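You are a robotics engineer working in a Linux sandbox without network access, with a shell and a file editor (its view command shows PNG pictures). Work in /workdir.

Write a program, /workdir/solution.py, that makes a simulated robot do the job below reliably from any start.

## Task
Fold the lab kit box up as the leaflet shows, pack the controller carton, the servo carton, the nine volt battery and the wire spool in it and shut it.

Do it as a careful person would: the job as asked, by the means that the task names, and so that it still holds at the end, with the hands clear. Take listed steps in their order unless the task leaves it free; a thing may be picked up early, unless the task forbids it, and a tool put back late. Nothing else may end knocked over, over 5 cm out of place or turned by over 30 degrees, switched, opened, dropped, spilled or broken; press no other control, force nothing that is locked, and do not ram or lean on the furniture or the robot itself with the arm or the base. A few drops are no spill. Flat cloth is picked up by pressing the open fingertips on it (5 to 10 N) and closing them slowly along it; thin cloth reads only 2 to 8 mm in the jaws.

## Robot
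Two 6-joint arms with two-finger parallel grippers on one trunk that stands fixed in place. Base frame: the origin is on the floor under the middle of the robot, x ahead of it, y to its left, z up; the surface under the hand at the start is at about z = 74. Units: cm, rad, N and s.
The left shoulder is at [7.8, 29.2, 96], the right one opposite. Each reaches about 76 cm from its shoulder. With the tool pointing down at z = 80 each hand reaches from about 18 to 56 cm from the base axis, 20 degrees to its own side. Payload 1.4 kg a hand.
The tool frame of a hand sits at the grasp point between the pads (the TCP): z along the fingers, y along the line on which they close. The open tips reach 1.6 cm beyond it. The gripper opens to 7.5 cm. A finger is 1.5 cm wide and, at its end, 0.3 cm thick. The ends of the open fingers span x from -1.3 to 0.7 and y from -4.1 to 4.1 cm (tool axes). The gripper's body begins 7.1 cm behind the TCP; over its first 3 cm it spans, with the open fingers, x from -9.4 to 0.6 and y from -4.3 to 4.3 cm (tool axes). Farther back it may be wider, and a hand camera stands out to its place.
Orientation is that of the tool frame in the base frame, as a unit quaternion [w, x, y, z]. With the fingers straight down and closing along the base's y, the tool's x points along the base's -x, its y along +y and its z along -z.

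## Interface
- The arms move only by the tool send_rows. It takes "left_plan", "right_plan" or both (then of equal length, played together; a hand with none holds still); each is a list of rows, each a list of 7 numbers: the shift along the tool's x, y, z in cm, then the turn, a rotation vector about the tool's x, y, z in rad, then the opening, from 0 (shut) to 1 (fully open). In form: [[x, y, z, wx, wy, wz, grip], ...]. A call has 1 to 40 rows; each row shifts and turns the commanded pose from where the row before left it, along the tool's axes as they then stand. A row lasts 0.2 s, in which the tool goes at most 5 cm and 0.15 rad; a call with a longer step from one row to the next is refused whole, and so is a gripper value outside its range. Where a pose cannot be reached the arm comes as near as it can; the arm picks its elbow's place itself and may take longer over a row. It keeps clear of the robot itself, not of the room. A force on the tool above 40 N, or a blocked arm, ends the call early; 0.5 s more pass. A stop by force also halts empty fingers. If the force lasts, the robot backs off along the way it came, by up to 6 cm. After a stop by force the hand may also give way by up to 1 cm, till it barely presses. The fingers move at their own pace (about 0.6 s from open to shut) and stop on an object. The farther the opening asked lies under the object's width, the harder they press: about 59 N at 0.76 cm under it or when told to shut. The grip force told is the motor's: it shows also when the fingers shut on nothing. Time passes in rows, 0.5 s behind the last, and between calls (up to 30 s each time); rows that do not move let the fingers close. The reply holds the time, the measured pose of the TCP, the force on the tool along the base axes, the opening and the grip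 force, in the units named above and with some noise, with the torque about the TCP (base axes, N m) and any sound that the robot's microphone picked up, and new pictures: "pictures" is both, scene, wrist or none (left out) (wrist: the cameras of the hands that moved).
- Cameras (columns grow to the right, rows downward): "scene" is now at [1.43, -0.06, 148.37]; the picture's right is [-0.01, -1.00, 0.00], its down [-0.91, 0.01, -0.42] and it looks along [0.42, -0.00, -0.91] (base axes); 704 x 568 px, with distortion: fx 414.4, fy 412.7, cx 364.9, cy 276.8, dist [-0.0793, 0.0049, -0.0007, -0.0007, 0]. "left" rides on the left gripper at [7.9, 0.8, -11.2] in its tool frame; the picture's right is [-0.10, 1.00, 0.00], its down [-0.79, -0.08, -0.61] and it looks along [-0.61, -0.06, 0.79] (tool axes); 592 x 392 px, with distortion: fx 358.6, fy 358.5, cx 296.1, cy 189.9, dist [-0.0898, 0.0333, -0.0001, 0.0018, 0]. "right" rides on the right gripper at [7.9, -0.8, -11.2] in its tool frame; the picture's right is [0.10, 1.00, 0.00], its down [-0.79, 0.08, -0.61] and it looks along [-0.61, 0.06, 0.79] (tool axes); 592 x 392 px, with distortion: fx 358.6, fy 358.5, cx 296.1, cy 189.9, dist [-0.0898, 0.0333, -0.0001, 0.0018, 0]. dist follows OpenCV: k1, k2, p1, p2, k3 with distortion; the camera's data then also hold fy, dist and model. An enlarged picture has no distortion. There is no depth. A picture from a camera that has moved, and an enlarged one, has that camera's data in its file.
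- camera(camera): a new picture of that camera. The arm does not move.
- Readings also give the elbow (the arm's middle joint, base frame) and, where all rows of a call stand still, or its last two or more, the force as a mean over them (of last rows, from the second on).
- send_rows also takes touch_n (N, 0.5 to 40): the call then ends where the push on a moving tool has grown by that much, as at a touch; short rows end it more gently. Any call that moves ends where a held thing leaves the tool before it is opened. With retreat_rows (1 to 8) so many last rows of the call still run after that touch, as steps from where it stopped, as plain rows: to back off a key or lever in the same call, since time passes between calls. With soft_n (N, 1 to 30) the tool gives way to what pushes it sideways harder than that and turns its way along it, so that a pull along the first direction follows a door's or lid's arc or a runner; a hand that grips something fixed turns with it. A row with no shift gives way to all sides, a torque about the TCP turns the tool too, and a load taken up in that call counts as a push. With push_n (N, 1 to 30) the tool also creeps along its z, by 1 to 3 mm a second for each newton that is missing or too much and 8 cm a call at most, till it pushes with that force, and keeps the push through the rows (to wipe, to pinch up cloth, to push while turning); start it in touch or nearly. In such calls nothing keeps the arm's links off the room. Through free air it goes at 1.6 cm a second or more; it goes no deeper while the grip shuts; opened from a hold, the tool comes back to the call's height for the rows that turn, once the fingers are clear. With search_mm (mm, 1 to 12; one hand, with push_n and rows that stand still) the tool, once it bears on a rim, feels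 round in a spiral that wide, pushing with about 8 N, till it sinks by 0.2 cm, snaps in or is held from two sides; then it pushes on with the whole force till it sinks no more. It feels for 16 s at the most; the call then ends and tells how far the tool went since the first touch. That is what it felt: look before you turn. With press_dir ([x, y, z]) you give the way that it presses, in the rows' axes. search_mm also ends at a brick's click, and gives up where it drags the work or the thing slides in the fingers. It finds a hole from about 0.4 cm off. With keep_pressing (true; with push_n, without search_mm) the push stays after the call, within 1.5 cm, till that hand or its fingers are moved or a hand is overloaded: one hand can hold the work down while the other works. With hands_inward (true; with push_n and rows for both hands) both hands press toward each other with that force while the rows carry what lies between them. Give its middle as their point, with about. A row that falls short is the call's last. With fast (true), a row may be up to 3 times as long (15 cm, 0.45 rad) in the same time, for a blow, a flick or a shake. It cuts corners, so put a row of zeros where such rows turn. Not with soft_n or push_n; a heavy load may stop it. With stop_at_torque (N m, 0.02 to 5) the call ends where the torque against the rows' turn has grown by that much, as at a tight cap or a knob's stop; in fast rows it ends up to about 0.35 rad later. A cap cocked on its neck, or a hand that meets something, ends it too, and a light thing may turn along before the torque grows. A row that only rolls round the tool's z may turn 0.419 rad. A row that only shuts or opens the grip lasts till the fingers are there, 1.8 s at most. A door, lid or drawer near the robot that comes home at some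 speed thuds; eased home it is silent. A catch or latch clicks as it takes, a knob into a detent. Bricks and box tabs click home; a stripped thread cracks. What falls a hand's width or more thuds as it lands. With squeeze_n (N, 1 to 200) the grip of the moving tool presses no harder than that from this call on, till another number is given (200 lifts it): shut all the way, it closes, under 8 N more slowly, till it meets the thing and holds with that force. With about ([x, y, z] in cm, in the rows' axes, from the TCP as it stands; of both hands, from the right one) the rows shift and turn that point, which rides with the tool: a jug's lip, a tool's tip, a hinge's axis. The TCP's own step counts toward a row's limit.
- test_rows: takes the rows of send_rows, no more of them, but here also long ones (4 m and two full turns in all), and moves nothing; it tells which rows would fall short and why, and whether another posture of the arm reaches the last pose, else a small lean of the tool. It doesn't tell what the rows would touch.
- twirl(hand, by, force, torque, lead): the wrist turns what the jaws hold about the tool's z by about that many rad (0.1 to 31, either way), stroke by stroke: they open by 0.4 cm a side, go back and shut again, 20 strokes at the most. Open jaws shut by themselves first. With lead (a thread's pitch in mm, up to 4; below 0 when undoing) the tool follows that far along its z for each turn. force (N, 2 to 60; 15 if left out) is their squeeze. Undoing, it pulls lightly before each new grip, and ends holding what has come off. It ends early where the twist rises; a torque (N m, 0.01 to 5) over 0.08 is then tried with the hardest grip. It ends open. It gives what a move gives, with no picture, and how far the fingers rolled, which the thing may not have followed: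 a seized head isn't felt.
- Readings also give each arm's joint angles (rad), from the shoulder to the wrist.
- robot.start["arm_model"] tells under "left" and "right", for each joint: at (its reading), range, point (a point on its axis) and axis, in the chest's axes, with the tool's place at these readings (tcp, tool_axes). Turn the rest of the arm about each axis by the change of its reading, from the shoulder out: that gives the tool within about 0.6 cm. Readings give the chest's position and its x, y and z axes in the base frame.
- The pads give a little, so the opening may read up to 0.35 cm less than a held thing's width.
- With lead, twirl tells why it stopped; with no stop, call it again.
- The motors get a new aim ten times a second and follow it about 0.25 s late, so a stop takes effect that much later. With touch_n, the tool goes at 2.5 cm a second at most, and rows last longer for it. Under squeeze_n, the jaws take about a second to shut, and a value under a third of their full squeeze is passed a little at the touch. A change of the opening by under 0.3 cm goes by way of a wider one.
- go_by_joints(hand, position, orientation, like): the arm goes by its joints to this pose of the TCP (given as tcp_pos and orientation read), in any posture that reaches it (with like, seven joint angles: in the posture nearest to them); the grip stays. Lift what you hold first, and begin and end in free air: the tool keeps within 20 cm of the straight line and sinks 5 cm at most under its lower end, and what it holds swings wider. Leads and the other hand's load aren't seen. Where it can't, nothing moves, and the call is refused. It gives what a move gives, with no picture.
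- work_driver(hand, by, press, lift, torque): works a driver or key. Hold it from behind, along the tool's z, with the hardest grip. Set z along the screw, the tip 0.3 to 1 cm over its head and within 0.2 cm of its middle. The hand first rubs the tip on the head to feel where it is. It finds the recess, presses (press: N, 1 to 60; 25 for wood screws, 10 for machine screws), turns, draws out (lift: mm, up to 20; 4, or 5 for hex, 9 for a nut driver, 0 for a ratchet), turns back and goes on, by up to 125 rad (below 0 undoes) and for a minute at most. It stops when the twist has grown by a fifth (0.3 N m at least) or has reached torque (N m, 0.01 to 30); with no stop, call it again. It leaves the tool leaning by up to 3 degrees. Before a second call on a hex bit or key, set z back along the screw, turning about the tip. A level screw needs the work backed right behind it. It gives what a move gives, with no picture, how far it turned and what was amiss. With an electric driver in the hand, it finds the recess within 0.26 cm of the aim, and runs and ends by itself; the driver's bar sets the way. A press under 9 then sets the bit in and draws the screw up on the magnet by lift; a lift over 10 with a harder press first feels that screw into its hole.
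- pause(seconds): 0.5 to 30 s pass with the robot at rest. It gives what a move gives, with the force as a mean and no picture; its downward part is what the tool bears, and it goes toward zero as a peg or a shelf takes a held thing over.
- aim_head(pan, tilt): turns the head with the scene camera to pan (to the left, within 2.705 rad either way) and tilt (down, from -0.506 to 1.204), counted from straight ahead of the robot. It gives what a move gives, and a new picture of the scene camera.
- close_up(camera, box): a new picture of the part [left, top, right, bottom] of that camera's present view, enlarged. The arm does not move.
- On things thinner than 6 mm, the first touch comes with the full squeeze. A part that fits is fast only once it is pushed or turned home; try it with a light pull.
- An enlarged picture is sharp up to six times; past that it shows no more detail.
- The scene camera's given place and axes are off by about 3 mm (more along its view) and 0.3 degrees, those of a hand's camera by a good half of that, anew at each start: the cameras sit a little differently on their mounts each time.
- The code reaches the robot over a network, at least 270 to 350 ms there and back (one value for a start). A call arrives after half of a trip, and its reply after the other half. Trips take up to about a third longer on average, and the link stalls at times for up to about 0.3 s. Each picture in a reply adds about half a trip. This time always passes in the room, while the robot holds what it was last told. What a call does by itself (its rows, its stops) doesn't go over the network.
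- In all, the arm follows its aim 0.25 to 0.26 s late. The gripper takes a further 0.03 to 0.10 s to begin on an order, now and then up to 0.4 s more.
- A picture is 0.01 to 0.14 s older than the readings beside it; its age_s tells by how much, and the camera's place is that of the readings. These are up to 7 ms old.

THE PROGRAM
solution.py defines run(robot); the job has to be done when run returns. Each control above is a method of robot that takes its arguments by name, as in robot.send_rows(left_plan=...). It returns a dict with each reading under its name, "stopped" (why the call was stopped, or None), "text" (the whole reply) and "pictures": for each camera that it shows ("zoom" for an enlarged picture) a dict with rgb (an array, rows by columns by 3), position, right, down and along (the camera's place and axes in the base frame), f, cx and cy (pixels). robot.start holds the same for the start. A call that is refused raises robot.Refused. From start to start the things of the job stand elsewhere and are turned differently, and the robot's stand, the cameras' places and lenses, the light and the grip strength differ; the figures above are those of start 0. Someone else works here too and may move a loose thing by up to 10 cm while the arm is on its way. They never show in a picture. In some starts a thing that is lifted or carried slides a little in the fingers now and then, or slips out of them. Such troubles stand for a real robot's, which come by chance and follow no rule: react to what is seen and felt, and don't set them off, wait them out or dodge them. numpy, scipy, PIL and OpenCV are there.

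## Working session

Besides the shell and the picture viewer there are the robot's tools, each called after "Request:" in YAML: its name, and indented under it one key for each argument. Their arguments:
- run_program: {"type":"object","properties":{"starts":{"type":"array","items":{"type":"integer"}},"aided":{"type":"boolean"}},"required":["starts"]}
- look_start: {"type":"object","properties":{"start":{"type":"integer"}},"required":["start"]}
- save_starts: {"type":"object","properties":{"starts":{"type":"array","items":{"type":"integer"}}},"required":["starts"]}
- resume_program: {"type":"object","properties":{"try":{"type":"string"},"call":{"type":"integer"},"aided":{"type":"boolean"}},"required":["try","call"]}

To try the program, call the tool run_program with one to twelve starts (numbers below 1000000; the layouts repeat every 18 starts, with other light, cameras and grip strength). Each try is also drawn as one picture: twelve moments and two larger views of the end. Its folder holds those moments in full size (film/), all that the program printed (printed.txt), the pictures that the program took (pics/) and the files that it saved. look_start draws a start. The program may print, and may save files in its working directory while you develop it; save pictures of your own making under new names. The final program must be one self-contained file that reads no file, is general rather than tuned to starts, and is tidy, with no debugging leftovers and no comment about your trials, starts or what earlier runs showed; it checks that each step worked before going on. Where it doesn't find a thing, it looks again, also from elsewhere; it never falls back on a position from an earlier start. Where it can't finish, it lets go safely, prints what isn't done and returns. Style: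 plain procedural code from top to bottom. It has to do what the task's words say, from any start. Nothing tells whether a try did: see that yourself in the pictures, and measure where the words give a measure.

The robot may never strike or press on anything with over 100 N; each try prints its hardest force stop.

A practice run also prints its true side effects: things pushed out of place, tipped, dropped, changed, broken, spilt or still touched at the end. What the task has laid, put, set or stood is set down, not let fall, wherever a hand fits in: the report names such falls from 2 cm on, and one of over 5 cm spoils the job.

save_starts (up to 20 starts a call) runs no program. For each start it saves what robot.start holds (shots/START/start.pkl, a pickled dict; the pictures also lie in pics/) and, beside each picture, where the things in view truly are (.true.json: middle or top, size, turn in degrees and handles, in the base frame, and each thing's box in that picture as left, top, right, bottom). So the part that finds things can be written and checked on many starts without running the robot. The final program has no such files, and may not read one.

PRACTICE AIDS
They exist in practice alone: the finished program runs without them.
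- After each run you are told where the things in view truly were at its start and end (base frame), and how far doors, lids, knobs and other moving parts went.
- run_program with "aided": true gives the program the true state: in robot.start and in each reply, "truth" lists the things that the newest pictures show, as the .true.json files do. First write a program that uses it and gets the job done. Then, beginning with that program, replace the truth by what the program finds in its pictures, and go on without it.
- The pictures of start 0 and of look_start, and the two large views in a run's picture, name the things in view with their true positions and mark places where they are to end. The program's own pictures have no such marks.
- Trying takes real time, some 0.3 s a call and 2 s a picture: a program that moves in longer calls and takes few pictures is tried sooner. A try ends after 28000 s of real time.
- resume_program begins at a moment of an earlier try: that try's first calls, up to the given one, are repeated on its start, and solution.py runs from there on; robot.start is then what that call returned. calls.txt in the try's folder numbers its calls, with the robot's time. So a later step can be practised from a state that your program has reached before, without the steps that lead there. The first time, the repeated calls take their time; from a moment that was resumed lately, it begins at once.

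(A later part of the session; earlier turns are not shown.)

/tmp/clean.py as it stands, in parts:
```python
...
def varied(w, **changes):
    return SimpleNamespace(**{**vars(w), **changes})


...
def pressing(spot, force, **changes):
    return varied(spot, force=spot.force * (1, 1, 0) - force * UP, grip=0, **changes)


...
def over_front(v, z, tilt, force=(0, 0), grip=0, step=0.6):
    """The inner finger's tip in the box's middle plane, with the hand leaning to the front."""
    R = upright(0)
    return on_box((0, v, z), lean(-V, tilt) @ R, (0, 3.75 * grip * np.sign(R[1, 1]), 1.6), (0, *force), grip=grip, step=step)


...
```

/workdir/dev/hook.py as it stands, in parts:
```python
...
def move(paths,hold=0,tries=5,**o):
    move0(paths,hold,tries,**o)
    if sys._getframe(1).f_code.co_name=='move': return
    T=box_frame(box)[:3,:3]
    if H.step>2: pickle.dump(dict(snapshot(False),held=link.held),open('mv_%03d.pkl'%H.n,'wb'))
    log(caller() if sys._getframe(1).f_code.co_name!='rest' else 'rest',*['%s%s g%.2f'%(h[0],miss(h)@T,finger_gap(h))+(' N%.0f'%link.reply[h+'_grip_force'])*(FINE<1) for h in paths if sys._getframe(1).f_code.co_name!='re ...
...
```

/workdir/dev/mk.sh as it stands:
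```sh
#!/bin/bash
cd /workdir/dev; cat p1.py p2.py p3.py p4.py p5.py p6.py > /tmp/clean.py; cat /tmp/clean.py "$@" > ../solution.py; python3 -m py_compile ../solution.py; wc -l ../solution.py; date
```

```bash
cd /workdir/dev; cat p1.py
```

```text
"""Fold the lab kit box as its leaflet shows, pack the four things in it and shut it.

Units are cm, N and degrees; joint angles are in rad. The box's own frame has its origin under
the middle of the floor, u toward the right side wall, v toward the lid and z up.
"""
import re
from itertools import product
from types import SimpleNamespace

import cv2
import numpy as np
from scipy.optimize import least_squares
from scipy.spatial.transform import Rotation

TABLE = 74.0
CARD = 0.28
U, V, UP = np.eye(3)
SIDE = {"left": 1, "right": -1}
OTHER = {"left": "right", "right": "left"}

# Where the box is brought (x, y, yaw) so that the arms can reach what is to be folded.
FOR_SIDES = (40, 0, -90)
FOR_FRONT = (37, 4, -180)
FOR_WING = {"left": (42, 10, -200), "right": (44, 10, -190)}
FOR_FLAP = (39, 7, -182)
FOR_SHUTTING = (39, 4, -186)

link = SimpleNamespace(robot=None, reply=None, scene=None, held=None, clicks=0)
arms = {}       # for each hand: its command, its last waypoint, its grip and its calibration
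box = {}        # the box's pose and the angle of each of its folds, as last seen
things = {}     # for each thing to pack: x, y and yaw, as last seen
mounts = {}     # for each camera: how it sits off its given place


class Setback(Exception):
    """A step went amiss; the hands are to be cleared and the box looked at anew."""


# ---------------------------------------------------------------- geometry

def spin(axis, rad):
    x, y, z = axis
    c, s = np.cos(rad), np.sin(rad)
    k = 1 - c
    return np.array([[c + x * x * k, x * y * k - z * s, x * z * k + y * s],
                     [x * y * k + z * s, c + y * y * k, y * z * k - x * s],
                     [x * z * k - y * s, y * z * k + x * s, c + z * z * k]])


def turn(axis, degrees):
    return spin(axis, np.radians(degrees))


def heading(degrees):
    return np.array([np.cos(np.radians(degrees)), np.sin(np.radians(degrees)), 0])


def lean(toward, degrees):
    """The turn that leans a hand's body toward a level direction."""
    return turn(np.cross(UP, toward) / np.linalg.norm(toward), degrees)


def tool_axes(fingers, camera):
    """Tool axes with the fingers along one direction and the camera toward the other."""
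    return np.c_[camera, np.cross(fingers, camera), fingers]


def upright(azimuth):
    return tool_axes(-UP, heading(azimuth))


def rigid(R, p):
    return np.r_[np.c_[R, p], [[0, 0, 0, 1]]]


def moved(T, points):
    return np.asarray(points) @ T[:3, :3].T + T[:3, 3]


def wrap(degrees):
    return (degrees + 180) % 360 - 180


def box_frame(model):
    R = Rotation.from_euler("ZYX", [model["yaw"], model["pitch"], model["roll"]], degrees=True)
    return rigid(R.as_matrix(), [model["x"], model["y"], model["z"]])


# ---------------------------------------------------------------- the arms

LIMITS = np.array([[-2.58, 3.02], [-1.536, 2.06], [0.035, 3.054],
                   [-1.536, 1.536], [0.035, 3.107], [-2.06, 2.06]])
PIVOTS = [0, 1, 2, 3, 4, 4]
WRIST_TO_TCP = np.array([4.4, 0, 16.63])
FLIP = np.diag([-1.0, 1, -1])
TIP = (0, 0, 1.6)
TCP = (0, 0, 0)

# The joints are soft: to press with a force, the command has to lie beyond the place wanted.
STIFFNESS = np.array([80, 80, 80, 10, 10, 10])            # N m / rad
FLEX = np.array([1, 0.6, 0.6, 9, 9, 9]) * 1e-3            # rad / N m, unseen by the motors
FRICTION = np.array([5, 12, 8.5, 9, 7, 6]) * 1e-3         # rad by which a joint trails
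PLAY = np.array([2.5, 0, 0, 0, 0, 0]) * 1e-3              # rad by which a link trails its motor
SAG = np.array([0, 0, 3.5, 0, 0, 0]) * 1e-3

# Balls that cover a hand (tool axes, radius), and the room the robot keeps round each ball.
HAND_BALLS = np.array([[0, 0, 1, 0.7], [-1, 0, -1.5, 1.4], [-2.5, 0, -4.5, 2.6],
                       [-1, 2.7, -8.6, 1.6], [-1, -2.7, -8.6, 1.6], [-7.8, 2.7, -8.6, 1.6],
                       [-7.8, -2.7, -8.6, 1.6], [-4.4, 0, -10, 4.2], [-4.4, 0, -16.6, 4.2],
                       [3, 0, -11, 2.5], [8.5, 0, -12, 3]])
BALL_ROOM = np.array([2.8, 4.3, 4.5, 3.4, 3.4, 4, 4, 2.4, 0, 0, 0, 1.6, 2.6, 0.6, 2.5, 2.5])


def forward(hand, q):
    """The arm's points from its foot to the TCP, the tool's axes and the joints' axes."""
    s = SIDE[hand]
    foot = np.array([6, 30.0 * s, 96])
    R = spin(-s * UP, q[0])
    across = R[:, 1]
    shoulder = foot + 2 * R[:, 0]
    R = R @ spin(V, q[1])
    elbow = shoulder + 26.4 * R[:, 2]
    R = R @ spin(V, q[2] - np.pi / 2)
    forearm = elbow + R @ [24.5, 0, 6]
    R = R @ spin(V, q[3] - np.pi / 2)
    wrist = forearm - 7.4 * R[:, 2]
    swivel = s * R[:, 0]
    R = R @ spin(s * U, q[4] - np.pi / 2)
    roll = s * R[:, 2]
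    R = R @ spin(s * UP, q[5]) @ FLIP
    points = np.array([foot, shoulder, elbow, forearm, wrist, wrist + R @ WRIST_TO_TCP])
    return points, R, np.array([-s * UP, across, across, across, swivel, roll])


def inverse(hand, p, R):
    """Joint angles for a pose of the TCP."""
    s = SIDE[hand]
    w = p - R @ WRIST_TO_TCP - [6, 30 * s, 96]
    yaw = np.arctan2(w[1], w[0])
    M = spin(UP, -yaw) @ R @ FLIP
    pitch = np.arctan2(M[0, 2], M[2, 2])
    out = np.hypot(w[0], w[1]) - 2 + 7.4 * np.sin(pitch)
    high = w[2] + 7.4 * np.cos(pitch)
    upper, lower = 26.4, np.hypot(24.5, 6)
    stretch = (out ** 2 + high ** 2 - upper ** 2 - lower ** 2) / (2 * upper * lower)
    bend = np.arccos(np.clip(stretch, -1, 1))
    shoulder = np.arctan2(out, high) - np.arctan2(lower * np.sin(bend), upper + lower * np.cos(bend))
    elbow = bend - np.arctan2(24.5, 6) + np.pi / 2
    return np.array([-s * yaw, shoulder, elbow, pitch - shoulder - elbow + np.pi,
                     np.pi / 2 - s * np.arcsin(np.clip(M[1, 2], -1, 1)), s * np.arctan2(M[1, 0], M[1, 1])])


def leeway(q):
    """How far the joints stay from their limits, and the elbow from being straight."""
    return min((q - LIMITS[:, 0]).min(), (LIMITS[:, 1] - q).min(), q[2] - 0.45)


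def tool_frame(hand, q):
    """The tool's pose as the motors tell it."""
    points, R, _ = forward(hand, q)
    return rigid(R, points[-1])


def droop(hand, q):
    """How far the joints give under the hand's own weight."""
    points, R, axes = forward(hand, q)
    return FLEX * (np.cross(points[4] + R @ (1, 0, 6) - points[PIVOTS], -0.09 * UP) * axes).sum(axis=1)


def true_frame(hand, q):
    """The tool's true pose when the motors read q."""
    return arms[hand].footing @ tool_frame(hand, q + arms[hand].offset + droop(hand, q))


def joints_for(hand, p, R):
    """What the motors read when the tool truly has this pose."""
    turned, shifted = arms[hand].footing[:3, :3], arms[hand].footing[:3, 3]
    q = inverse(hand, (p - shifted) @ turned, turned.T @ R) - arms[hand].offset
    return q - droop(hand, q)


def torques(hand, q, p, force):
    points, _, axes = forward(hand, q)
    return (np.cross(p - points[PIVOTS], force) * axes).sum(axis=1) / 100


def balls(hand, q):
    points, R, _ = forward(hand, q)
    forearm = np.linspace(points[3], points[2], 5)
    return np.r_[np.c_[points[-1] + HAND_BALLS[:, :3] @ R.T, HAND_BALLS[:, 3]], np.c_[forearm, [4.2] * 5]]


def body_gap(b):
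    """Clearance of an arm's balls from the robot's base plate and shoulders."""
    x, y, z, r = b.T
    plate = np.hypot(np.maximum(x - 15.1, 0), np.maximum(z - 85.2, 0))
    shoulder = np.hypot(np.hypot(x - 7, abs(y) - 30), np.maximum(z - 98, 0)) - 3.9
    return min((plate - r - BALL_ROOM).min(), (shoulder - r - BALL_ROOM)[:len(HAND_BALLS)].min())


def arm_gap(a, b):
    return (np.linalg.norm(a[:, None, :3] - b[:, :3], axis=2) - a[:, None, 3] - b[:, 3]).min()


def waypoint(p, R, at=TIP, force=(0, 0, 0), grip=None, step=2.5, swing=False):
    """The tool's point `at` is to be at p and to press with `force`.

    It goes there by `step` cm a row, in a straight line or, with `swing`, joint by joint.
    """
    return SimpleNamespace(p=np.array(p, float), R=R, at=np.array(at, float),
                           force=np.array(force, float), grip=grip, step=step, swing=swing)


def on_box(p, R, at=TIP, force=(0, 0, 0), **how):
    """A waypoint given in the box's frame."""
    T = box_frame(box)
    return waypoint(moved(T, p), T[:3, :3] @ R, at, T[:3, :3] @ force, **how)


def varied(w, **changes):
    return SimpleNamespace(**{**vars(w), **changes})


def raised(w, height, **changes):
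    return varied(w, p=w.p + height * UP, force=np.zeros(3), **changes)


def joints_at(hand, w):
    return joints_for(hand, w.p - w.R @ w.at, w.R)


def ease(hand, w):
    """How well the arm can take a waypoint (0: barely, 1: well), and its balls as read and as commanded."""
    q = joints_at(hand, w)
    if leeway(q) < 0:
        return leeway(q) - 1, None
    command = q + torques(hand, q, w.p, w.force) * (1 / STIFFNESS + FLEX)
    b, commanded = balls(hand, q), balls(hand, command)
    strain = np.linalg.norm(commanded[0] - b[0])
    over_table = (b[2:, 2] - b[2:, 3]).min() - TABLE
    score = min(leeway(q) / 0.12, leeway(command) / 0.12, body_gap(b) / 1.5, (14.5 - strain) / 2, over_table - 1.5)
    return score, np.stack([b, commanded])


# ---------------------------------------------------------------- moving

def ask(control, **arguments):
    """Call one of the robot's controls, and count the clicks that it heard."""
    reply = getattr(link.robot, control)(**arguments)
    link.clicks += reply.get("text", "").count("click")
    return reply


def read_pose(hand):
    R = Rotation.from_quat(link.reply[hand + "_orientation"], scalar_first=True)
    return np.array(link.reply[hand + "_tcp_pos"], float), R.as_matrix()


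def read_joints(hand):
    return inverse(hand, *read_pose(hand))


def finger_gap(hand):
    return link.reply[hand + "_finger_gap"]


def take_stock(hand):
    """Go on from where the arm is read to be."""
    arm = arms[hand]
    T = true_frame(hand, read_joints(hand))
    arm.command = read_pose(hand)
    arm.last = waypoint(T[:3, 3], T[:3, :3], TCP)
    arm.drift = np.zeros(6)


def pose_between(hand, a, b, f):
    """The place of b's tool point and the tool's axes, a fraction f of the way from a to b."""
    start = a.p + a.R @ (b.at - a.at)
    straight = start + f * (b.p - start)
    if not b.swing:
        return straight, a.R @ Rotation.from_rotvec(f * Rotation.from_matrix(a.R.T @ b.R).as_rotvec()).as_matrix()
    T = true_frame(hand, (1 - f) * joints_at(hand, a) + f * joints_at(hand, b))
    p = moved(T, b.at)
    return np.r_[p[:2], max(p[2], straight[2])], T[:3, :3]


def rows_needed(hand, a, b):
    parts = 8 if b.swing else 1
    poses = [pose_between(hand, a, b, f) for f in np.linspace(0, 1, parts + 1)]
    pace = max(max(np.linalg.norm(q - p) / b.step, Rotation.from_matrix(R.T @ S).magnitude() / 0.13)
               for (p, R), (q, S) in zip(poses, poses[1:]))
    return int(max(1, np.ceil(max(parts * pace, np.linalg.norm(b.force - a.force) / 4) - 1e-6)))


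def loaded_joints(hand, p, R, at, force):
    """Where the motors stand when the tool truly has this pose and force, and their torques."""
    q = joints_for(hand, p - R @ at, R)
    load = torques(hand, q, p, force)
    return q + FLEX * load, load


def rows_to(hand, b, count):
    """Rows from the hand's last waypoint to b, with allowance for load and friction."""
    arm = arms[hand]
    a = arm.last
    arm.grip = arm.grip if b.grip is None else b.grip
    before = loaded_joints(hand, a.p, a.R, a.at, a.force)[0]
    rows = []
    for f in np.arange(1, count + 1) / count:
        q, load = loaded_joints(hand, *pose_between(hand, a, b, f), b.at, a.force + f * (b.force - a.force))
        arm.drift = np.clip(arm.drift + (q - before) / 0.002, -1, 1)
        before = q
        q = q + (FRICTION + PLAY) * arm.drift - SAG + load / STIFFNESS
        points, goal, _ = forward(hand, np.clip(q, LIMITS[:, 0] + 0.01, LIMITS[:, 1] - 0.01))
        p, R = arm.command
        shift = R.T @ (points[-1] - p)
        twist = Rotation.from_matrix(R.T @ goal).as_rotvec()
        scale = 1 / max(1, np.linalg.norm(twist) / 0.149, np.linalg.norm(shift) / 4.95)
        arm.command = p + R @ shift * scale, R @ Rotation.from_rotvec(twist * scale).as_matrix()
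        rows.append([*(shift * scale).tolist(), *(twist * scale).tolist(), float(arm.grip)])
    arm.last = b
    return rows


def move(paths, hold=0, tries=5, **options):
    """Take the hands in step through their lists of waypoints, then stand for `hold` rows."""
    kept = {hand: [varied(arms[hand].last, step=1, swing=False)] for hand in SIDE}
    legs = max(len(path) for path in paths.values())
    paths = {hand: path + path[-1:] * (legs - len(path)) for hand, path in paths.items()}
    rows = {hand: [] for hand in paths}
    leg_of_row = []
    for leg in range(legs):
        count = max(rows_needed(hand, arms[hand].last, path[leg]) for hand, path in paths.items())
        leg_of_row += [leg] * count
        for hand, path in paths.items():
            rows[hand] += rows_to(hand, path[leg], count)
    leg_of_row += [legs - 1] * hold
    for hand in paths:
        rows[hand] += [[0, 0, 0, 0, 0, 0, float(arms[hand].grip)]] * hold

    for first in range(0, len(leg_of_row), 40):
        plans = {hand + "_plan": rows[hand][first:first + 40] for hand in paths}
        link.reply = ask("send_rows", **plans, **options)
        text = link.reply["text"]
        if "out of reach" in text:
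            raise Setback("an arm could not reach its place")
        if link.held and finger_gap(link.held[0]) < 1.5:
            raise Setback(f"the {link.held[1]} slipped out")
        if "now the measured one" in text:
            if tries == 0:
                raise Setback("an arm was stopped again and again")
            for hand in SIDE:
                take_stock(hand)
            row = re.search(r"in row (\d+)", text)
            leg = leg_of_row[min(first + (int(row.group(1)) - 1 if row else 0), len(leg_of_row) - 1)]
            rest = {hand: [varied(w, step=0.8 * w.step) for w in path[leg:]] for hand, path in paths.items()}
            return move({**kept, **rest}, hold, tries - 1, **options)


def resting(hand):
    """Beside the work and out of the scene camera's view of it."""
    return waypoint((26, 44 * SIDE[hand], 96), upright(180), step=4.5, swing=True)


def rest(*hands):
    hands = [hand for hand in hands or SIDE if np.linalg.norm(arms[hand].last.p - resting(hand).p) > 0.1]
    if hands:
        move({hand: [resting(hand)] for hand in hands})


def anchor(hand):
    """Go to rest by an absolute command, so that the commanded pose is known exactly."""
    w = resting(hand)
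    p = w.p - w.R @ w.at
    try:
        link.reply = ask(
            "go_by_joints", hand=hand, position=p.tolist(),
            orientation=Rotation.from_matrix(w.R).as_quat(scalar_first=True).tolist(),
            like=np.insert(inverse(hand, p, w.R), 2, 0).tolist())
    except link.robot.Refused:
        take_stock(hand)
        rest(hand)
        return
    take_stock(hand)
    arms[hand].command = p, w.R
```

```bash
cd /workdir/dev; cat p2.py; cat hook.py
```

```text
# ---------------------------------------------------------------- the box's shape

def mirrored(points, s):
    return [(s * u, v) for u, v in points]


def whole(points):
    return points + mirrored(points, -1)


def blank_panels():
    """For each panel: the one it hangs on, a point of its crease, the way it extends, its corners."""
    panels = {
        "floor": (None, (0, 0), V, whole([(9.65, -7.65), (9.65, 7.65)])),
        "front": ("floor", (0, -7.65), -V, whole([(9.72, -7.65), (9.72, -12.97)])),
        "rim": ("front", (0, -12.97), -V, whole([(9.6, -12.97), (9.4, -13.64)])),
        "inner": ("rim", (0, -13.64), -V, whole([(9.38, -13.64), (9.1, -18.8)])),
        "back": ("floor", (0, 7.65), V, whole([(9.72, 7.65), (9.72, 12.97)])),
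        "lid": ("back", (0, 12.97), V, whole([(9.3, 12.97), (9.2, 27.29)])),
        "flap": ("lid", (0, 27.29), V, whole([(8.7, 27.29), (7.59, 31.92)])),
    }
    ear = [(10, 7.31), (14.8, 7.31), (14.8, 11.5), (13.85, 13.38), (10, 13.38)]
    wing = [(9.19, 26.8), (13.74, 25), (13.74, 18.55), (12.9, 16.9), (11.85, 15.3), (10.9, 14.3), (9.19, 13.6)]
    for name, s in (("left", -1), ("right", 1)):
        side = name + " side"
        panels[side] = ("floor", (9.65 * s, 0), s * U, mirrored(product((9.65, 14.97), (-7.45, 7.45)), s))
        panels[name + " back ear"] = (side, (0, 7.31), V, mirrored(ear, s))
        panels[name + " front ear"] = (side, (0, -7.31), -V, mirrored([(u, -v) for u, v in ear], s))
        panels[name + " wing"] = ("lid", (9.19 * s, 0), s * U, mirrored(wing, s))
        panels[name + " tab"] = ("inner", (0, -18.8), -V, mirrored(product((3.6, 7.1), (-18.8, -19.13)), s))
    return panels


PANELS = blank_panels()
POSE = ("x", "y", "yaw")


def panel_frames(model):
    """For each panel, the motion from the flat blank's coordinates to the base frame."""
    frames = {}
    for name, (parent, crease, way, _) in PANELS.items():
        R = turn(np.cross(way, UP), model.get(name, 0))
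        pivot = np.r_[crease, CARD / 2]
        frames[name] = (frames[parent] if parent else box_frame(model)) @ rigid(R, pivot - R @ pivot)
    return frames


def slab(corners, height):
    return np.array([(u, v, z) for u, v in corners for z in (0, height)])


def box_parts(model):
    return [moved(T, slab(PANELS[name][3], CARD)) for name, T in panel_frames(model).items()]


# ---------------------------------------------------------------- pictures

def twist(x):
    return rigid(Rotation.from_rotvec(x[3:]).as_matrix(), x[:3])


def as_view(picture, camera):
    """A picture without distortion, with the camera's pose as told and as calibrated."""
    K = np.array([[picture["f"], 0, picture["cx"]], [0, picture.get("fy", picture["f"]), picture["cy"]], [0, 0, 1]])
    rgb = np.asarray(picture["rgb"])
    if "dist" in picture:
        rgb = cv2.undistort(rgb, K, np.array(picture["dist"], float))
    axes = Rotation.from_matrix(np.c_[picture["right"], picture["down"], picture["along"]])
    view = SimpleNamespace(rgb=rgb, K=K, camera=camera, told=rigid(axes.as_matrix(), picture["position"]))
    if camera in SIDE:
        view.q = read_joints(camera) - PLAY * arms[camera].drift
        view.told = np.linalg.inv(tool_frame(camera, read_joints(camera))) @ view.told
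    view.pose = camera_pose(view)
    return view


def camera_pose(view):
    pose = view.told @ twist(mounts[view.camera])
    return true_frame(view.camera, view.q) @ pose if view.camera in SIDE else pose


def shoot(camera):
    return as_view(ask("camera", camera=camera)["pictures"][camera], camera)


def project(view, points):
    seen = (np.asarray(points) - view.pose[:3, 3]) @ view.pose[:3, :3] @ view.K.T
    return seen[..., :2] / np.maximum(seen[..., 2:], 1)


def on_level(view, pixel, z):
    ray = view.pose[:3, :3] @ np.linalg.solve(view.K, np.r_[pixel, 1])
    return view.pose[:3, 3] + ray * (z - view.pose[2, 3]) / ray[2]


def close_up(points, margin):
    """An enlarged scene picture of these points and a margin (pixels) round them."""
    pixels = project(link.scene, points)
    limit = link.scene.rgb.shape[1::-1]
    corners = np.r_[np.clip(pixels.min(axis=0) - margin, 0, np.subtract(limit, 40)),
                    np.clip(pixels.max(axis=0) + margin, 40, limit)]
    reply = ask("close_up", camera="scene", box=corners.astype(int).tolist())
    return as_view(reply["pictures"]["zoom"], "scene")


def from_above(view, image, middle, half, cell, z):
    """The image laid out on the level z: rows run along x, columns along y."""
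    steps = np.arange(-half, half + cell / 2, cell)
    x, y = np.meshgrid(middle[0] + steps, middle[1] + steps, indexing="ij")
    pixels = project(view, np.dstack([x, y, np.full_like(x, z)])).astype(np.float32)
    return cv2.remap(image, pixels[..., 0], pixels[..., 1], cv2.INTER_LINEAR)


def colours(view):
    """Logs of the picture's red, green and blue, counted from the pale table's."""
    logs = np.log(cv2.GaussianBlur(view.rgb.astype(np.float32), (0, 0), 0.8) + 3)
    sample = logs[::4, ::4].reshape(-1, 3)
    warmth = sample[:, 0] - sample[:, 2]
    lit = sample[:, 1] > np.percentile(sample[:, 1], 90) - 0.45
    pale = lit & (warmth < np.percentile(warmth[lit], 15) + 0.2)
    return logs - np.median(sample[pale], axis=0)


def grown(mask, pixels):
    return cv2.dilate(mask.astype(np.uint8), np.ones((2 * pixels + 1,) * 2)) > 0


def card_map(view):
    """How much each pixel is card (0 to 1), and whether the picture can tell there."""
    logs = colours(view)
    warmth = logs[..., 0] - logs[..., 2]
    brown = (warmth > 0.25) & (logs[..., 1] > -1)
    card = np.clip((warmth / np.median(warmth[brown] if brown.any() else 0.5) - 0.15) / 0.45, 0, 1)
    dark = (logs[..., 1] < -0.6) & (card < 0.7) | (logs[..., 1] < -1.4) | (logs[..., 0] - logs[..., 1] < -0.3)
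    hidden = grown(~grown(~dark, 2), 4)
    if view.camera == "scene":
        cover = np.zeros(card.shape, np.uint8)
        in_view = [ball for hand in SIDE for ball in balls(hand, read_joints(hand))[7:]]
        for *centre, radius in in_view + [(x, y, TABLE + 2, 3.5) for x, y, _ in things.values()]:
            size = view.K[0, 0] * (radius + 0.5) / np.linalg.norm(centre - view.pose[:3, 3])
            cv2.circle(cover, np.clip(project(view, centre), -1e4, 1e4).astype(int).tolist(), int(size), 1, -1)
        hidden |= cover > 0
    return card, (~hidden).astype(np.float32)


def outline_image(view, parts, shrink=1):
    """How much of each pixel, in a picture shrunk so many times, the convex parts cover."""
    height, width = np.array(view.rgb.shape[:2]) // shrink
    canvas = np.zeros((4 * height, 4 * width), np.uint8)
    for part in parts:
        corners = ((project(view, part) + 0.5) * 4 / shrink - 0.5) * 8
        cv2.fillConvexPoly(canvas, cv2.convexHull(np.clip(corners, -2e5, 2e5).astype(np.int32)), 255, shift=3)
    return cv2.resize(canvas, (width, height), interpolation=cv2.INTER_AREA).astype(np.float32) / 255


# ---------------------------------------------------------------- finding the box

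def find_box(view, model):
    """The model moved to where it best covers the card, of all places and turns on the table."""
    card, known = card_map(view)
    middle, half, cell = np.array([45, 0]), 70, 0.5
    table = from_above(view, (2 * card - 1) * known, middle, half, cell, TABLE)
    eye = view.pose[:3, 3]
    tries = []
    for yaw in range(-180, 180, 5):
        shape = np.zeros((141, 141), np.float32)
        for part in box_parts({**model, "yaw": yaw}):
            cast = eye + (part - eye) * (TABLE - eye[2]) / (part[:, 2:] - eye[2]) - (model["x"], model["y"], 0)
            cv2.fillConvexPoly(shape, cv2.convexHull(np.round(cast[:, 1::-1] / cell + 70).astype(np.int32)), 1)
        _, score, _, place = cv2.minMaxLoc(cv2.matchTemplate(table, shape / shape.sum(), cv2.TM_CCORR))
        tries.append((score, *(middle - half + cell * (np.array(place[::-1]) + 70)), yaw))
    score, *pose = max(tries)
    return {**model, **dict(zip(POSE, pose))} if score > 0.4 else None


def fit_box(view, guess, free, scanned=()):
    """Adjust the free numbers of the model till its outline covers the card in the view.

    The angles named in `scanned` are first tried over their whole range. Returns the model,
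    the share of it that is not borne out, and how firmly the view fixes each free number.
    """
    size = np.array(view.rgb.shape[1::-1]) // 2
    card, known = (cv2.resize(m[:2 * size[1], :2 * size[0]], size, interpolation=cv2.INTER_AREA)
                   for m in card_map(view))
    model = dict(guess)
    unit = np.array([0.1 if name in ("x", "y", "z") else 1.0 if name in PANELS else 0.4 for name in free])

    def misfit(changes, blur=0):
        wrong = (outline_image(view, box_parts({**model, **changes}), 2) - card) * known
        return cv2.GaussianBlur(wrong, (0, 0), blur).ravel() if blur else wrong

    for blur in (12, 12, 12, 6, 6, 6, 3, 3, 1.5, 1.5, 1, 1):
        if blur == 6 or blur == 3:
            for name in scanned:
                model[name] = min(guess[name] + np.arange(-120, 61, 8), key=lambda angle: (
                    abs(misfit({name: angle})).sum() + 1.5 * abs(angle - guess[name])))
        steps = unit * max(1, blur / 2)
        J = np.stack([misfit({name: model[name] + h}, blur) - misfit({name: model[name] - h}, blur)
                      for name, h in zip(free, steps)], axis=1) / (2 * steps)
        firmness = J.T @ J
        pull = np.diag([0.01 * (name in PANELS) + 1e-3 for name in free]) / blur
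        for name, change in zip(free, np.linalg.solve(firmness + pull, J.T @ misfit({}, blur))):
            model[name] -= change
    shape = outline_image(view, box_parts(model), 2) * known
    rim = cv2.dilate(shape, np.ones((13, 13)))
    return model, (abs(misfit({})) * rim).sum() / max(shape.sum(), 1), firmness


def look(*folds):
    """See anew where the box lies and how these folds stand."""
    model, misfit, _ = fit_box(close_up(np.concatenate(box_parts(box)), 40), box, POSE + folds, folds)
    if misfit > 0.08:
        raise Setback("the box does not look as it should")
    box.update(model)


def check_box_unmoved():
    before = box_frame(box)
    look()
    corners = slab(PANELS["floor"][3], 0)
    if np.linalg.norm(moved(box_frame(box), corners) - moved(before, corners), axis=1).max() > 1:
        raise Setback("the box has moved")


# ---- dev hook
import sys,pickle,time,copy,base64
np.set_printoptions(precision=1,suppress=True,linewidth=200)
H=SimpleNamespace(n=0,T={},ang={},shown={},pose=None,k=0,step=0,t=0,live=True,fresh=set())
OVERRIDE=False
STATE=None
LOGF=open('log.txt','w')
def log(*a): print('%3d %4.0f'%(H.n,H.t),*a,file=LOGF,flush=True)
NAMES={'back wall':'back','front wall':'front','wall top':'rim','inner wall':'inner','left lid wing':'left wing','right lid wing':'right wing','lid flap':'flap'}
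def short(n): return ''.join(w[0] for w in n.split()) if ' ' in n else n
def take_truth(r):
    if r.get('truth'): H.fresh=set()
    for t in r.get('truth') or []:
        n=t['name'].replace('lab kit box ','');n=NAMES.get(n,n);H.T[n]=t;H.fresh.add(n)
        if 'now' in t: H.ang[n]=t['now']
        if n=='lab kit box': H.pose=np.array([*t['centre'][:2],t['yaw']]);H.tilt=t['tilt'];H.z=t['centre'][2]
def changes():
    out=[]
    for n,a in H.ang.items():
        if abs(a-H.shown.get(n,0))>=FINE: out.append(('%s=%.0f' if FINE>1 else '%s=%.1f')%(short(n),a));H.shown[n]=a
    if H.pose is not None:
        p=np.r_[H.pose,H.tilt]
        if np.abs((p-H.shown.get('pose',0))/(.3,.3,1.5,1.5)).max()>1: out.append('box'+str(p));H.shown['pose']=p
    return ' '.join(out)
def caller(skip=()):
    f=sys._getframe(2);out=[]
    while f and len(out)<2:
        n=f.f_code.co_name
        if n not in('ask','move','call','run','look','step_','locate','<genexpr>','<listcomp>','__init__','check_box_unmoved','rest','seen_by_hand'): out.append('%s:%d'%(n,f.f_lineno))
        f=f.f_back
    return out[0] if out else ''
class Proxy:
    def __init__(s,r): s.r=r;s.start=r.start;s.Refused=r.Refused;take_truth(r.start)
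    def __getattr__(s,name):
        def call(**k):
            H.n+=1
            try: r=getattr(s.r,name)(**k)
            except s.Refused as e: log('REFUSED',name,caller(),str(e)[:300]);raise
            take_truth(r);H.t=r.get('time_s',H.t)
            if name in('send_rows','go_by_joints'):
                notes=[l for l in r['text'].split('\n') if l and not re.match(r'(left|right)_|time_s|chest|head pan|truth|Truth|\[|\{',l)]
                notes=' / '.join(l for l in notes if 'joints allow' not in l and 'stops so far' not in l)
                if r.get('stopped') or re.search('heard|short|reach|stop|left the',notes): log('   NOTE',caller(),notes[:260])
            return r
        return call
move0=move
def move(paths,hold=0,tries=5,**o):
    move0(paths,hold,tries,**o)
    if sys._getframe(1).f_code.co_name=='move': return
    T=box_frame(box)[:3,:3]
    if H.step>2: pickle.dump(dict(snapshot(False),held=link.held),open('mv_%03d.pkl'%H.n,'wb'))
    log(caller() if sys._getframe(1).f_code.co_name!='rest' else 'rest',*['%s%s g%.2f'%(h[0],miss(h)@T,finger_gap(h))+(' N%.0f'%link.reply[h+'_grip_force'])*(FINE<1) for h in paths if sys._getframe(1).f_code.co_name!='rest'],'|',changes())
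def keep(kind,view,**d):
    H.k+=1;v=copy.copy(view);v.rgb=cv2.imencode('.jpg',view.rgb[...,::-1],[1,95])[1]
    pickle.dump(dict(view=vars(v),reply={k:x for k,x in link.reply.items() if k not in('pictures','text','truth')},box=dict(box),ang=dict(H.ang),fresh=set(H.fresh),pose=H.pose,T=dict(H.T),things=dict(things),**d),open('%s_%03d.pkl'%(kind,H.n),'wb'))
fit_box0=fit_box
def fit_box(view,guess,free,scanned=(),*a,**k):
    t=time.process_time();model,misfit,f=fit_box0(view,guess,free,scanned,*a,**k)
    if 'z' in free: return model,misfit,f
    keep('look',view,guess=dict(guess),free=free,scanned=scanned,model=dict(model),misfit=misfit,who=caller())
    s='';bad=misfit>.08
    if H.pose is not None:
        e=wrap(np.array([model[k] for k in POSE])-H.pose);s='err %s '%e;bad|=np.abs(e/(1,1,3)).max()>1
        for n in free[3:]:
            s+='%s %.0f/%.0f%s '%(short(n),model[n],H.ang.get(n,np.nan),'?'*(n not in H.fresh));bad|=n in H.fresh and abs(model[n]-H.ang[n])>20
        if bad and OVERRIDE and H.step>1:
            model.update(zip(POSE,H.pose));model.update({n:H.ang[n] for n in free[3:] if n in H.fresh})
    else: s=str(np.array([model[k] for k in free]))
    log('LOOK'+' BAD'*bool(bad),'misfit %.3f'%misfit,s,'cpu %.1f'%(time.process_time()-t),'|',changes())
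    return model,(0 if OVERRIDE and H.pose is not None else misfit),f
fit_thing0=fit_thing
def fit_thing(view,name,near,*a,**k):
    p=fit_thing0(view,name,near,*a,**k);t=H.T.get(name);keep('thing',view,name=name,near=near,found=p)
    log('THING',short(name),view.camera,None if p is None else p,'err',None if p is None or t is None else np.r_[p[:2]-t['centre'][:2],wrap(2*(p[2]-t['yaw']))/2*('spool' not in name)],'' if t is None else 'z %.1f tilt %s'%(t['centre'][2],t['tilt']))
    return p
def _init(s,*a): Exception.__init__(s,*a);log('SETBACK',caller(),*a)
Setback.__init__=_init
def snapshot(full=True):
    sc=link.scene and dict(vars(link.scene),rgb=cv2.imencode('.jpg',link.scene.rgb[...,::-1]*np.uint8(full),[1,60])[1])
    return dict(box=box,things=things,mounts=mounts,scene=sc,clicks=link.clicks,step=H.step,n=H.n,arms={h:dict(vars(a),last=vars(a.last)) for h,a in arms.items()})
def restore(s):
    box.update(s['box']);things.update(s['things']);mounts.update(s['mounts']);link.clicks=s['clicks'];H.n=s['n']
    link.scene=SimpleNamespace(**dict(s['scene'],rgb=cv2.imdecode(s['scene']['rgb'],1)[...,::-1]))
    for h,a in s['arms'].items(): arms[h]=SimpleNamespace(**dict(a,last=SimpleNamespace(**a['last'])))
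STOP=None
EXP=None
FINE=2
def wrapstep(name):
    f=globals()[name]
    def step_(*a):
        if sys._getframe(1).f_code.co_name!='run': return f(*a)
        if name!='recover' and H.__dict__.get('cur')!=(name,a):
            H.cur=(name,a);H.step+=1
            if STATE and H.step<STATE['step']: return
            if STATE and H.step==STATE['step']: restore(STATE);H.live=True
            if STOP and H.step>STOP: raise StopIteration
            pickle.dump(snapshot(),open('ck_%02d.pkl'%H.step,'wb'))
        log('STEP',H.step,name,*a)
        return f(*a)
    globals()[name]=step_
for _n in 'calibrate clear_table raise_side fold_ears roll_front seat_tabs lift_lid fold_wing fold_flap bring_for_shutting pack shut_lid recover'.split(): wrapstep(_n)
anchor0=anchor
def anchor(h):
    if H.live: anchor0(h)
run0=run
def run(robot):
    H.live=not STATE
    if EXP:
        link.robot,link.reply=Proxy(robot),robot.start;restore(STATE);H.step=STATE['step'];H.live=True;EXP();return
    try: run0(Proxy(robot))
    except StopIteration: pass
    log('END',{short(n):round(a) for n,a in H.ang.items()})
```

```bash
cd /workdir; cat dev/roll.sh; cat dev/state.py; grep -n "STEP 7" -A48 runs/067_start24/log.txt | cut -c1-190
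```

```text
#!/bin/bash
r=$1; shift
for s in "$@"; do echo "== $s"; awk '/STEP 7/{f=1} /STEP 9/{exit} f' /workdir/runs/${r}_start$s/log.txt | grep -E "roll_front:|latch_front|press_rim|heard|SETBACK|catch_front|let_up.*front" | grep -v "held thing left"| sed -E 's/^ *[0-9]+ +[0-9]+ +//; s/(rfe|lfe|rs|ls|rbe|lbe)=[0-9.]+ ?//g; s/(latch_front|roll_front|press_rim|catch_front):1.//; s/front=(8[89]|90)\S* ?//; s/ r\[.*g0.0.//; s/the front wall did not stay rolled in//' | grep -v "| *$" | cut -c1-150; done
"""state.py file.pkl -> /tmp/state.py"""
import sys,pickle,base64
b=open(sys.argv[1],'rb').read();s=pickle.loads(b);print('resume at call',s['n'],'step',s['step'])
open('/tmp/state.py','w').write("STATE=pickle.loads(base64.b64decode(%r))\n"%base64.b64encode(b))
179:211  582 STEP 7 roll_front
180-212  590 hold_down:986 r[ 0.  -0.   0.1] g0.02 | 
181-213  590 LOOK misfit 0.012 err [-0.   0.   0.1]  cpu 1.0 | 
182-214  595 hold_down:988 r[ 1.   0.5 -0.3] g0.02 | 
183-215  600 pry_front:1215 l[-0.1  0.5  0. ] g6.86 | 
184-216  608 pry_front:1219 l[-0.1  0.9 -0.3] g6.81 r[ 1.   0.3 -0.3] g0.02 | ls=87 front=38 rim=12 inner=11
185-217  610 pry_front:1221 l[ 0.  -0.2 -0.1] g6.76 r[ 0.7  0.2 -0. ] g0.02 | front=16 rim=1 inner=1
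186-218  613 rest | 
187-219  613 LOOK misfit 0.017 err [ 0.   0.  -0.1] front 13/16  cpu 2.4 | 
188-220  624 raise_front:1239 l[-0.2  0.4  0.3] g0.00 r[ 0.7  0.2 -0. ] g0.02 | ls=85 lfe=88 rs=84 rfe=88 front=78 rim=6 inner=5
189-221  626 raise_front:1241 l[-0.3  0.1  0.2] g5.97 | front=82 rim=4
190-222  631 raise_front:1242 l[ 0.1 -0.8 -0. ] g5.55 | lfe=98 rfe=98 front=91 rim=65 inner=26
191-223  634 roll_front:1277 l[ 0.1  0.2 -0.2] g3.86 | ls=90 lfe=91 rs=90 rfe=91 rim=97 inner=38
192-224  635 roll_front:1279 l[0.  0.2 0.1] g2.76 | inner=55
193-225  637 roll_front:1280 l[-0.1  0.4  0.6] g1.67 | front=89 rim=79 inner=89
194-226  638 latch_front:1258 l[-0.1 -0.   0.3] g0.87 N40 | lfe=89.6 rfe=89.6 front=90.0 rim=68.5 inner=111.5
195-227  641 latch_front:1260 l[-0.1 -0.1  0.1] g0.87 N39 | 
196-228  643 latch_front:1262 l[-0.1 -0.1  0.1] g0.87 N40 | 
197-229  645 latch_front:1262 l[-0.1 -0.1  0.1] g0.87 N39 | 
198-230  647 latch_front:1262 l[-0.1 -0.1  0.1] g0.86 N40 | 
199-231  649 latch_front:1262 l[-0.1 -0.1  0.1] g0.86 N40 | 
200-232  651 latch_front:1263 l[-0.1 -0.1  0.3] g0.86 N39 | rim=69.0
201-233  654 latch_front:1265 l[-0.1 -0.4 -0.1] g2.64 N0 | lfe=87.3 rfe=87.3 front=51.4 rim=52.2 inner=65.8
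202-234  656 rest | 
203-235  659 let_up:993 r[ 0.2 -0.1 -0.1] g0.02 | 
204-236  663 rest | 
205-237  663 LOOK misfit 0.011 err [ 0.  -0.   0.1] front 52/51  cpu 2.5 | 
206-237  663 SETBACK roll_front:1285 the front wall did not stay rolled in
207:237  663 STEP 7 recover
208-241  668 LOOK misfit 0.011 err [ 0.  -0.   0.1] front 52/51  cpu 2.4 | 
209:241  668 STEP 7 roll_front
210-242  676 hold_down:986 r[ 0.1 -0.1  0.1] g0.02 | 
211-243  676 LOOK misfit 0.010 err [ 0.  -0.   0.1]  cpu 1.2 | 
212-244  682 hold_down:988 r[ 0.8  0.5 -0.3] g0.02 | 
213-245  689 catch_front:1249 l[ 0.1  0.2 -0.4] g5.20 r[ 0.6  0.2 -0. ] g0.02 | rfe=90 front=87
214-246  690 catch_front:1252 l[0.  0.2 0.1] g4.17 | 
215-247  693    NOTE roll_front:1277 stopped in row 5 (left hand): the held thing left the tool; the commanded pose is now the measured one
216-248  695 roll_front:1277 l[ 0.1  0.2 -0.3] g3.50 | front=85 rim=61 inner=78
217-249  696 roll_front:1279 l[ 0.   0.2 -0.1] g2.60 | front=88 rim=68 inner=85
218-250  698 roll_front:1280 l[0.  0.3 0.3] g1.36 | front=90 rim=72 inner=99
219-251  700 latch_front:1258 l[-0.  -0.   0.9] g0.86 N33 | rim=67.5 inner=112.4
220-252  702 latch_front:1260 l[-0.  -0.1  0.8] g0.86 N34 | 
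221-253  704 latch_front:1262 l[-0.  -0.1  0.8] g0.86 N34 | 
222-254  706 latch_front:1262 l[-0.  -0.1  0.8] g0.86 N34 | 
223-255  709 latch_front:1262 l[-0.  -0.1  0.8] g0.86 N34 | 
224-256  711 latch_front:1262 l[-0.  -0.1  0.8] g0.86 N34 | 
225-257  712 latch_front:1263 l[-0. -0.  1.] g0.86 N34 | 
226-258  715 latch_front:1265 l[ 0.1 -0.2  0.2] g2.69 N0 | rfe=87.4 front=51.5 rim=51.9 inner=66.6
227-259  718 rest | 
228-260  720 let_up:993 r[ 0.1  0.1 -0.3] g0.02 | 
229-261  724 rest | 
230-262  724 LOOK misfit 0.011 err [ 0.1  0.  -0.1] front 52/52  cpu 2.4 | 
231-262  724 SETBACK roll_front:1285 the front wall did not stay rolled in
232:262  724 STEP 7 recover
233-266  729 LOOK misfit 0.011 err [ 0.1  0.  -0.2] front 52/52  cpu 2.5 | 
234:266  729 STEP 7 roll_front
235-267  738 hold_down:986 r[ 0.1 -0.3 -0.1] g0.02 | 
236-268  738 LOOK misfit 0.009 err [ 0.   0.  -0.1]  cpu 1.2 | 
237-269  743 hold_down:988 r[ 1.   0.5 -0.4] g0.02 | 
238-270  750 catch_front:1249 l[ 0.1  0.2 -0.3] g5.21 r[ 0.6  0.1 -0. ] g0.02 | rfe=90 front=88 box[ 36.9   4.  180.    0. ]
239-271  752 catch_front:1252 l[-0.   0.2  0.1] g4.25 | 
240-272  755 roll_front:1277 l[ 0.1  0.2 -0.6] g3.22 | rim=60 inner=84
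241-273  756 roll_front:1279 l[ 0.   0.2 -0.3] g2.22 | rim=70 inner=89
242-274  758    NOTE roll_front:1280 stopped in row 2 (left hand): the held thing left the tool; the commanded pose is now the measured one
243-275  760 roll_front:1280 l[-0.   0.3  0.1] g1.32 | inner=102
244-276  762 latch_front:1258 l[-0.   0.1  0.8] g0.86 N37 | ls=88.3 rs=88.3 front=90.0 rim=69.6 inner=110.4
245-277  764 latch_front:1260 l[-0.   0.   0.6] g0.86 N37 | 
246-278  766 latch_front:1262 l[-0.   0.   0.6] g0.86 N37 | 
247-279  768 latch_front:1262 l[-0.   0.   0.6] g0.86 N37 | 
248-280  770 latch_front:1262 l[-0.   0.   0.6] g0.86 N38 | 
249-281  772 latch_front:1262 l[-0.   0.   0.6] g0.86 N37 | 
250-282  774 latch_front:1263 l[-0.   0.1  0.8] g0.86 N36 | 
251-283  777 latch_front:1265 l[-0.1 -0.1 -0.1] g2.67 N0 | rfe=86.0 front=51.5 rim=50.9 inner=65.3
252-284  780 rest | 
253-285  782 let_up:993 r[ 0.1  0.2 -0.3] g0.02 | 
254-286  786 rest | 
255-287  786 LOOK misfit 0.013 err [ 0.   0.  -0.4] front 52/52  cpu 2.2 | 
256-287  786 SETBACK roll_front:1285 the front wall did not stay rolled in
257:287  786 STEP 7 recover
258-291  791 LOOK misfit 0.013 err [ 0.1  0.  -0.5] front 52/52  cpu 2.5 | 
259:291  791 STEP 7 roll_front
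260-292  799 hold_down:986 r[ 0.1  0.  -0. ] g0.02 | 
261-293  799 LOOK misfit 0.011 err [ 0.   0.  -0.3]  cpu 1.1 | 
262-294  804 hold_down:988 r[ 0.9  0.5 -0.4] g0.02 | 
263-295  811 catch_front:1249 l[ 0.1  0.2 -0.4] g5.25 r[ 0.6  0.2 -0. ] g0.02 | rfe=89 front=88
264-296  813 catch_front:1252 l[-0.   0.2  0.1] g4.18 | 
265-297  815 roll_front:1277 l[ 0.2  0.1 -0.6] g3.02 | rim=62 inner=84
266-298  816 roll_front:1279 l[ 0.1  0.2 -0.3] g2.67 | rim=69 inner=86
267-299  818    NOTE roll_front:1280 stopped in row 2 (left hand): the held thing left the tool; the commanded pose is now the measured one
268-300  819    NOTE roll_front:1280 stopped in row 1 (left hand): the held thing left the tool; the commanded pose is now the measured one
269-301  821 roll_front:1280 l[-0.   0.3  0.1] g1.31 | inner=103
270-302  823 latch_front:1258 l[-0.1  0.1  0.7] g0.82 N59 | ls=89.5 rs=89.5 front=90.1 rim=68.4 inner=111.6
271-303  825 latch_front:1260 l[-0.   0.1  0.5] g0.82 N60 | 
272-304  827 latch_front:1262 l[-0.   0.1  0.5] g0.88 N21 | 
273-305  829 latch_front:1262 l[-0.   0.1  0.5] g0.92 N14 | rim=72.7 inner=107.4
274-306  831 latch_front:1262 l[-0.  0.  0.] g0.96 N8 | rim=79.0 inner=101.4
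275-307  834 latch_front:1262 l[-0.  0. -0.] g0.95 N8 | 
276-308  835 latch_front:1263 l[-0.   0.1  0.1] g0.95 N7 | 
277-309  838 latch_front:1265 l[ 0.  -0.1 -0.1] g2.72 N0 | front=89.6 inner=100.3
278-310  841 rest | 
279-311  843 let_up:993 r[0.1 0.1 0. ] g0.02 | 
280-312  847 rest | 
281-313  847 LOOK misfit 0.014 err [ 0.1 -0.  -0.8] front 89/90  cpu 2.4 | 
282-313  847 STEP 8 seat_tabs
283-314  855    NOTE press_rim:1291 heard: click, click
284-314  855 press_rim:1291 l[ 0.4  0.1 -0.3] g0.00 | rim=89 inner=91
285-315  857 press_rim:1292 l[0.  0.3 0.1] g0.00 | 
286-316  860 rest | 
287-317  860 LOOK misfit 0.004 err [-0.   0.  -0.5] front 90/90  cpu 2.2 | 
288-317  860 STEP 9 lift_lid
289-318  866 take_front:1327 l[-0.   0.3 -0. ] g3.01 | 
290-319  866 LOOK misfit 0.004 err [-0.   0.  -0.4]  cpu 1.0 | 
291-320  871 take_front:1329 l[ 0.1  0.4 -0. ] g0.88 | 
292-321  873 take_front:1332 l[ 0.   0.3 -0.2] g0.88 | 
293-322  874 bring:1337 l[0.1 0.4 0. ] g0.88 | 
294-323  876 slide:1011 l[ 0.1  0.4 -0. ] g0.88 | 
295-324  878 bring:1339 l[-0.   0.3 -0.2] g0.88 | 
296-325  878 LOOK misfit 0.004 err [ 0.  -0.  -0.2] back 0/-0 lid -0/0  cpu 1.9 | 
297-326  885 lift_lid:1358 r[-0.1 -0.5  0. ] g3.45 l[ 0.   0.2 -0.2] g0.88 | 
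298-327  894 lift_lid:1362 r[-0.1 -0.5 -0.2] g3.45 | lid=22 flap=4
299-328  898 lift_lid:1364 r[-0.2  0.2  0. ] g3.42 | lid=6 flap=1
300-329  904 lift_lid:1366 r[ 0.1 -0.  -0. ] g0.20 l[ 0.1  0.1 -0.2] g0.92 | lid=20
301-330  912 lift_lid:1371 r[ 0.2 -0.1  0.1] g0.20 | back=65 lid=15 box[ 36.9   3.4 179.    0. ]
302-331  916 lift_lid:1373 r[ 0.   0.2 -0.1] g2.20 l[-0.   0.2 -0.1] g0.89 | back=26 inner=94 lid=7
303-332  919 clear_of_lid:1344 r[ 0.1 -0.1  0.1] g2.20 | 
304-333  920 rest | 
305-334  920 LOOK misfit 0.007 err [ 0.  -0.  -0.3] back 28/26 lid 6/7  cpu 9.3 | 
306-334  920 STEP 10 fold_wing left
307-335  931 take_front:1332 l[ 0.1  0.1 -0.2] g0.89 | 
```

```bash
cd /workdir/dev; python3 state.py ../runs/067_start24/mv_225.pkl; cat > /tmp/x.py <<'E'
FINE=0.5
def EXP():
    pinch = over_front(-7.3, 1.5, 0)
    move({"left": [pinch]}, hold=4)
    move({"left": [pressing(pinch, 10)]}, hold=4)
    for g in (0.6,0.95):
        move({"left": [varied(pressing(pinch, 10),grip=g/7.5)]}, hold=5)
    move({"left": [varied(pressing(pinch, 10),grip=0)]}, hold=5)
    move({"left": [varied(pressing(pinch, 10),grip=0.8/7.5)]}, hold=5)
    move({"left": [varied(pressing(pinch, 10),grip=0)]}, hold=5)
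    move({"left": [varied(pressing(pinch, 10),grip=0.87/7.5)]}, hold=5)
    move({"left": [varied(pressing(pinch, 10),grip=0)]}, hold=5)
    for squeeze in (20, 10, 6, 4):
        move({"left": [pressing(pinch, 10)]}, hold=5, squeeze_n=squeeze)
E
./mk.sh hook.py /tmp/state.py /tmp/x.py; ls ../runs | tail -3
```

```text
resume at call 225 step 7
1698 ../solution.py
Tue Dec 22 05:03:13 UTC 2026
067_start7
067_start8
067_start9
```

Request:
resume_program:
  try: "067_start24"
  call: 225
  aided: true

```text
start 24: the program ran to its end; ended at 658 s after 13 calls; force stops 0; side effects: kit box is still touched; kit box front is still touched; kit box inner is still touched; picture: runs/068_start24/film.png
truly, at the start (base frame, cm): lab kit box middle [35.1, -6.3, 74.1], turned -93.0 degrees; controller carton middle [56.2, 15.0, 75.0], turned 65.0 degrees; lab kit box inside top [35.2, -6.3, 74.3], turned -93.0 degrees; servo carton middle [38.0, 20.1, 75.0], turned 109.0 degrees; nine volt battery middle [35.8, -30.7, 74.8], turned 119.0 degrees; wire spool middle [44.1, -29.2, 75.0], turned -168.0 degrees; lab kit box left side middle [35.7, 6.0, 74.1], turned to 0.0 degrees (shut 90.0, open 0.0); lab kit box left front ear middle [25.5, 6.6, 74.1], turned to -0.0 degrees (shut 90.0, open 0.0); lab kit box right side middle [34.4, -18.6, 74.1], turned to 0.0 degrees (shut 90.0, open 0.0); lab kit box right back ear middle [44.6, -19.1, 74.1], turned to 0.0 degrees (shut 90.0, open 0.0); lab kit box left back ear middle [46.0, 5.5, 74.1], turned to 0.0 degrees (shut 90.0, open 0.0); lab kit box right front ear middle [24.1, -18.0, 74.1], turned to -0.0 degrees (shut 90.0, open 0.0); lab kit box front wall middle [24.7, -5.7, 74.1], turned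 to -0.0 degrees (shut 90.0, open 0.0); lab kit box wall top middle [21.8, -5.5, 74.1], turned to -0.0 degrees (shut 90.0, open 0.0); lab kit box back wall middle [45.4, -6.8, 74.1], turned to -0.0 degrees (shut 90.0, open 0.0); lab kit box inner wall middle [18.8, -5.4, 74.1], turned to -0.0 degrees (shut 90.0, open 0.0)
truly, at the end (base frame, cm): lab kit box middle [36.7, 5.2, 74.1], turned 180.0 degrees; controller carton middle [43.1, 40.1, 75.0], turned 96.0 degrees; lab kit box inside top [36.7, 5.1, 74.3], turned 180.0 degrees; servo carton middle [31.2, 40.0, 75.0], turned 109.0 degrees; lab kit box inner wall middle [36.7, 12.2, 77.0], turned to 102.6 degrees (shut 90.0, open 0.0); lab kit box wall top middle [36.7, 12.5, 79.5], turned to 77.7 degrees (shut 90.0, open 0.0); lab kit box back wall middle [36.6, -5.1, 74.1], turned to 0.0 degrees (shut 90.0, open 0.0); lab kit box left front ear middle [43.4, 12.5, 76.8], turned to 89.6 degrees (shut 90.0, open 0.0); lab kit box right back ear middle [29.9, -2.2, 76.8], turned to 87.7 degrees (shut 90.0, open 0.0); lab kit box left back ear middle [43.3, -2.2, 76.8], turned to 88.4 degrees (shut 90.0, open 0.0); lab kit box right side middle [27.0, 5.3, 76.8], turned to 89.9 degrees (shut 90.0, open 0.0); lab kit box left side middle [46.3, 5.2, 76.8], turned to 89.9 degrees (shut 90.0, open 0.0); lab kit box lid middle [36.6, -14.9, 74.1], turned to -0.0 degrees (shut 90.0, open 0.0); lab kit box right lid wing middle [25.4, -15.2, 74.2], turned to 0.2 degrees (shut 90.0, open 0.0); lab kit box left lid wing middle [47.8, -15.3, 74.2], turned to 0.2 degrees (shut 90.0, open 0.0); lab kit box lid flap middle [36.5, -24.2, 74.2], turned to 0.0 degrees (shut 90.0, open 0.0)
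truly, parts that move: lab kit box left side turns from 90 (shut) to 0 (open) degrees: 0 at the start, 0 to 160 on the way, 89.9 at the end; lab kit box left front ear turns from 90 (shut) to 0 (open) degrees: -0 at the start, -75.1 to 141.3 on the way, 89.6 at the end; lab kit box right side turns from 90 (shut) to 0 (open) degrees: 0 at the start, 0 to 160 on the way, 89.9 at the end; lab kit box right back ear turns from 90 (shut) to 0 (open) degrees: 0 at the start, -75.3 to 157.2 on the way, 87.7 at the end; lab kit box left back ear turns from 90 (shut) to 0 (open) degrees: 0 at the start, -75 to 156.2 on the way, 88.4 at the end; lab kit box right front ear turns from 90 (shut) to 0 (open) degrees: -0 at the start, -75.3 to 141.7 on the way, 89.7 at the end; lab kit box front wall turns from 90 (shut) to 0 (open) degrees: -0 at the start, -0.1 to 90.9 on the way, 90.1 at the end; lab kit box wall top turns from 90 (shut) to 0 (open) degrees: -0 at the start, -0 to 97.6 on the way, 77.7 at the end
```

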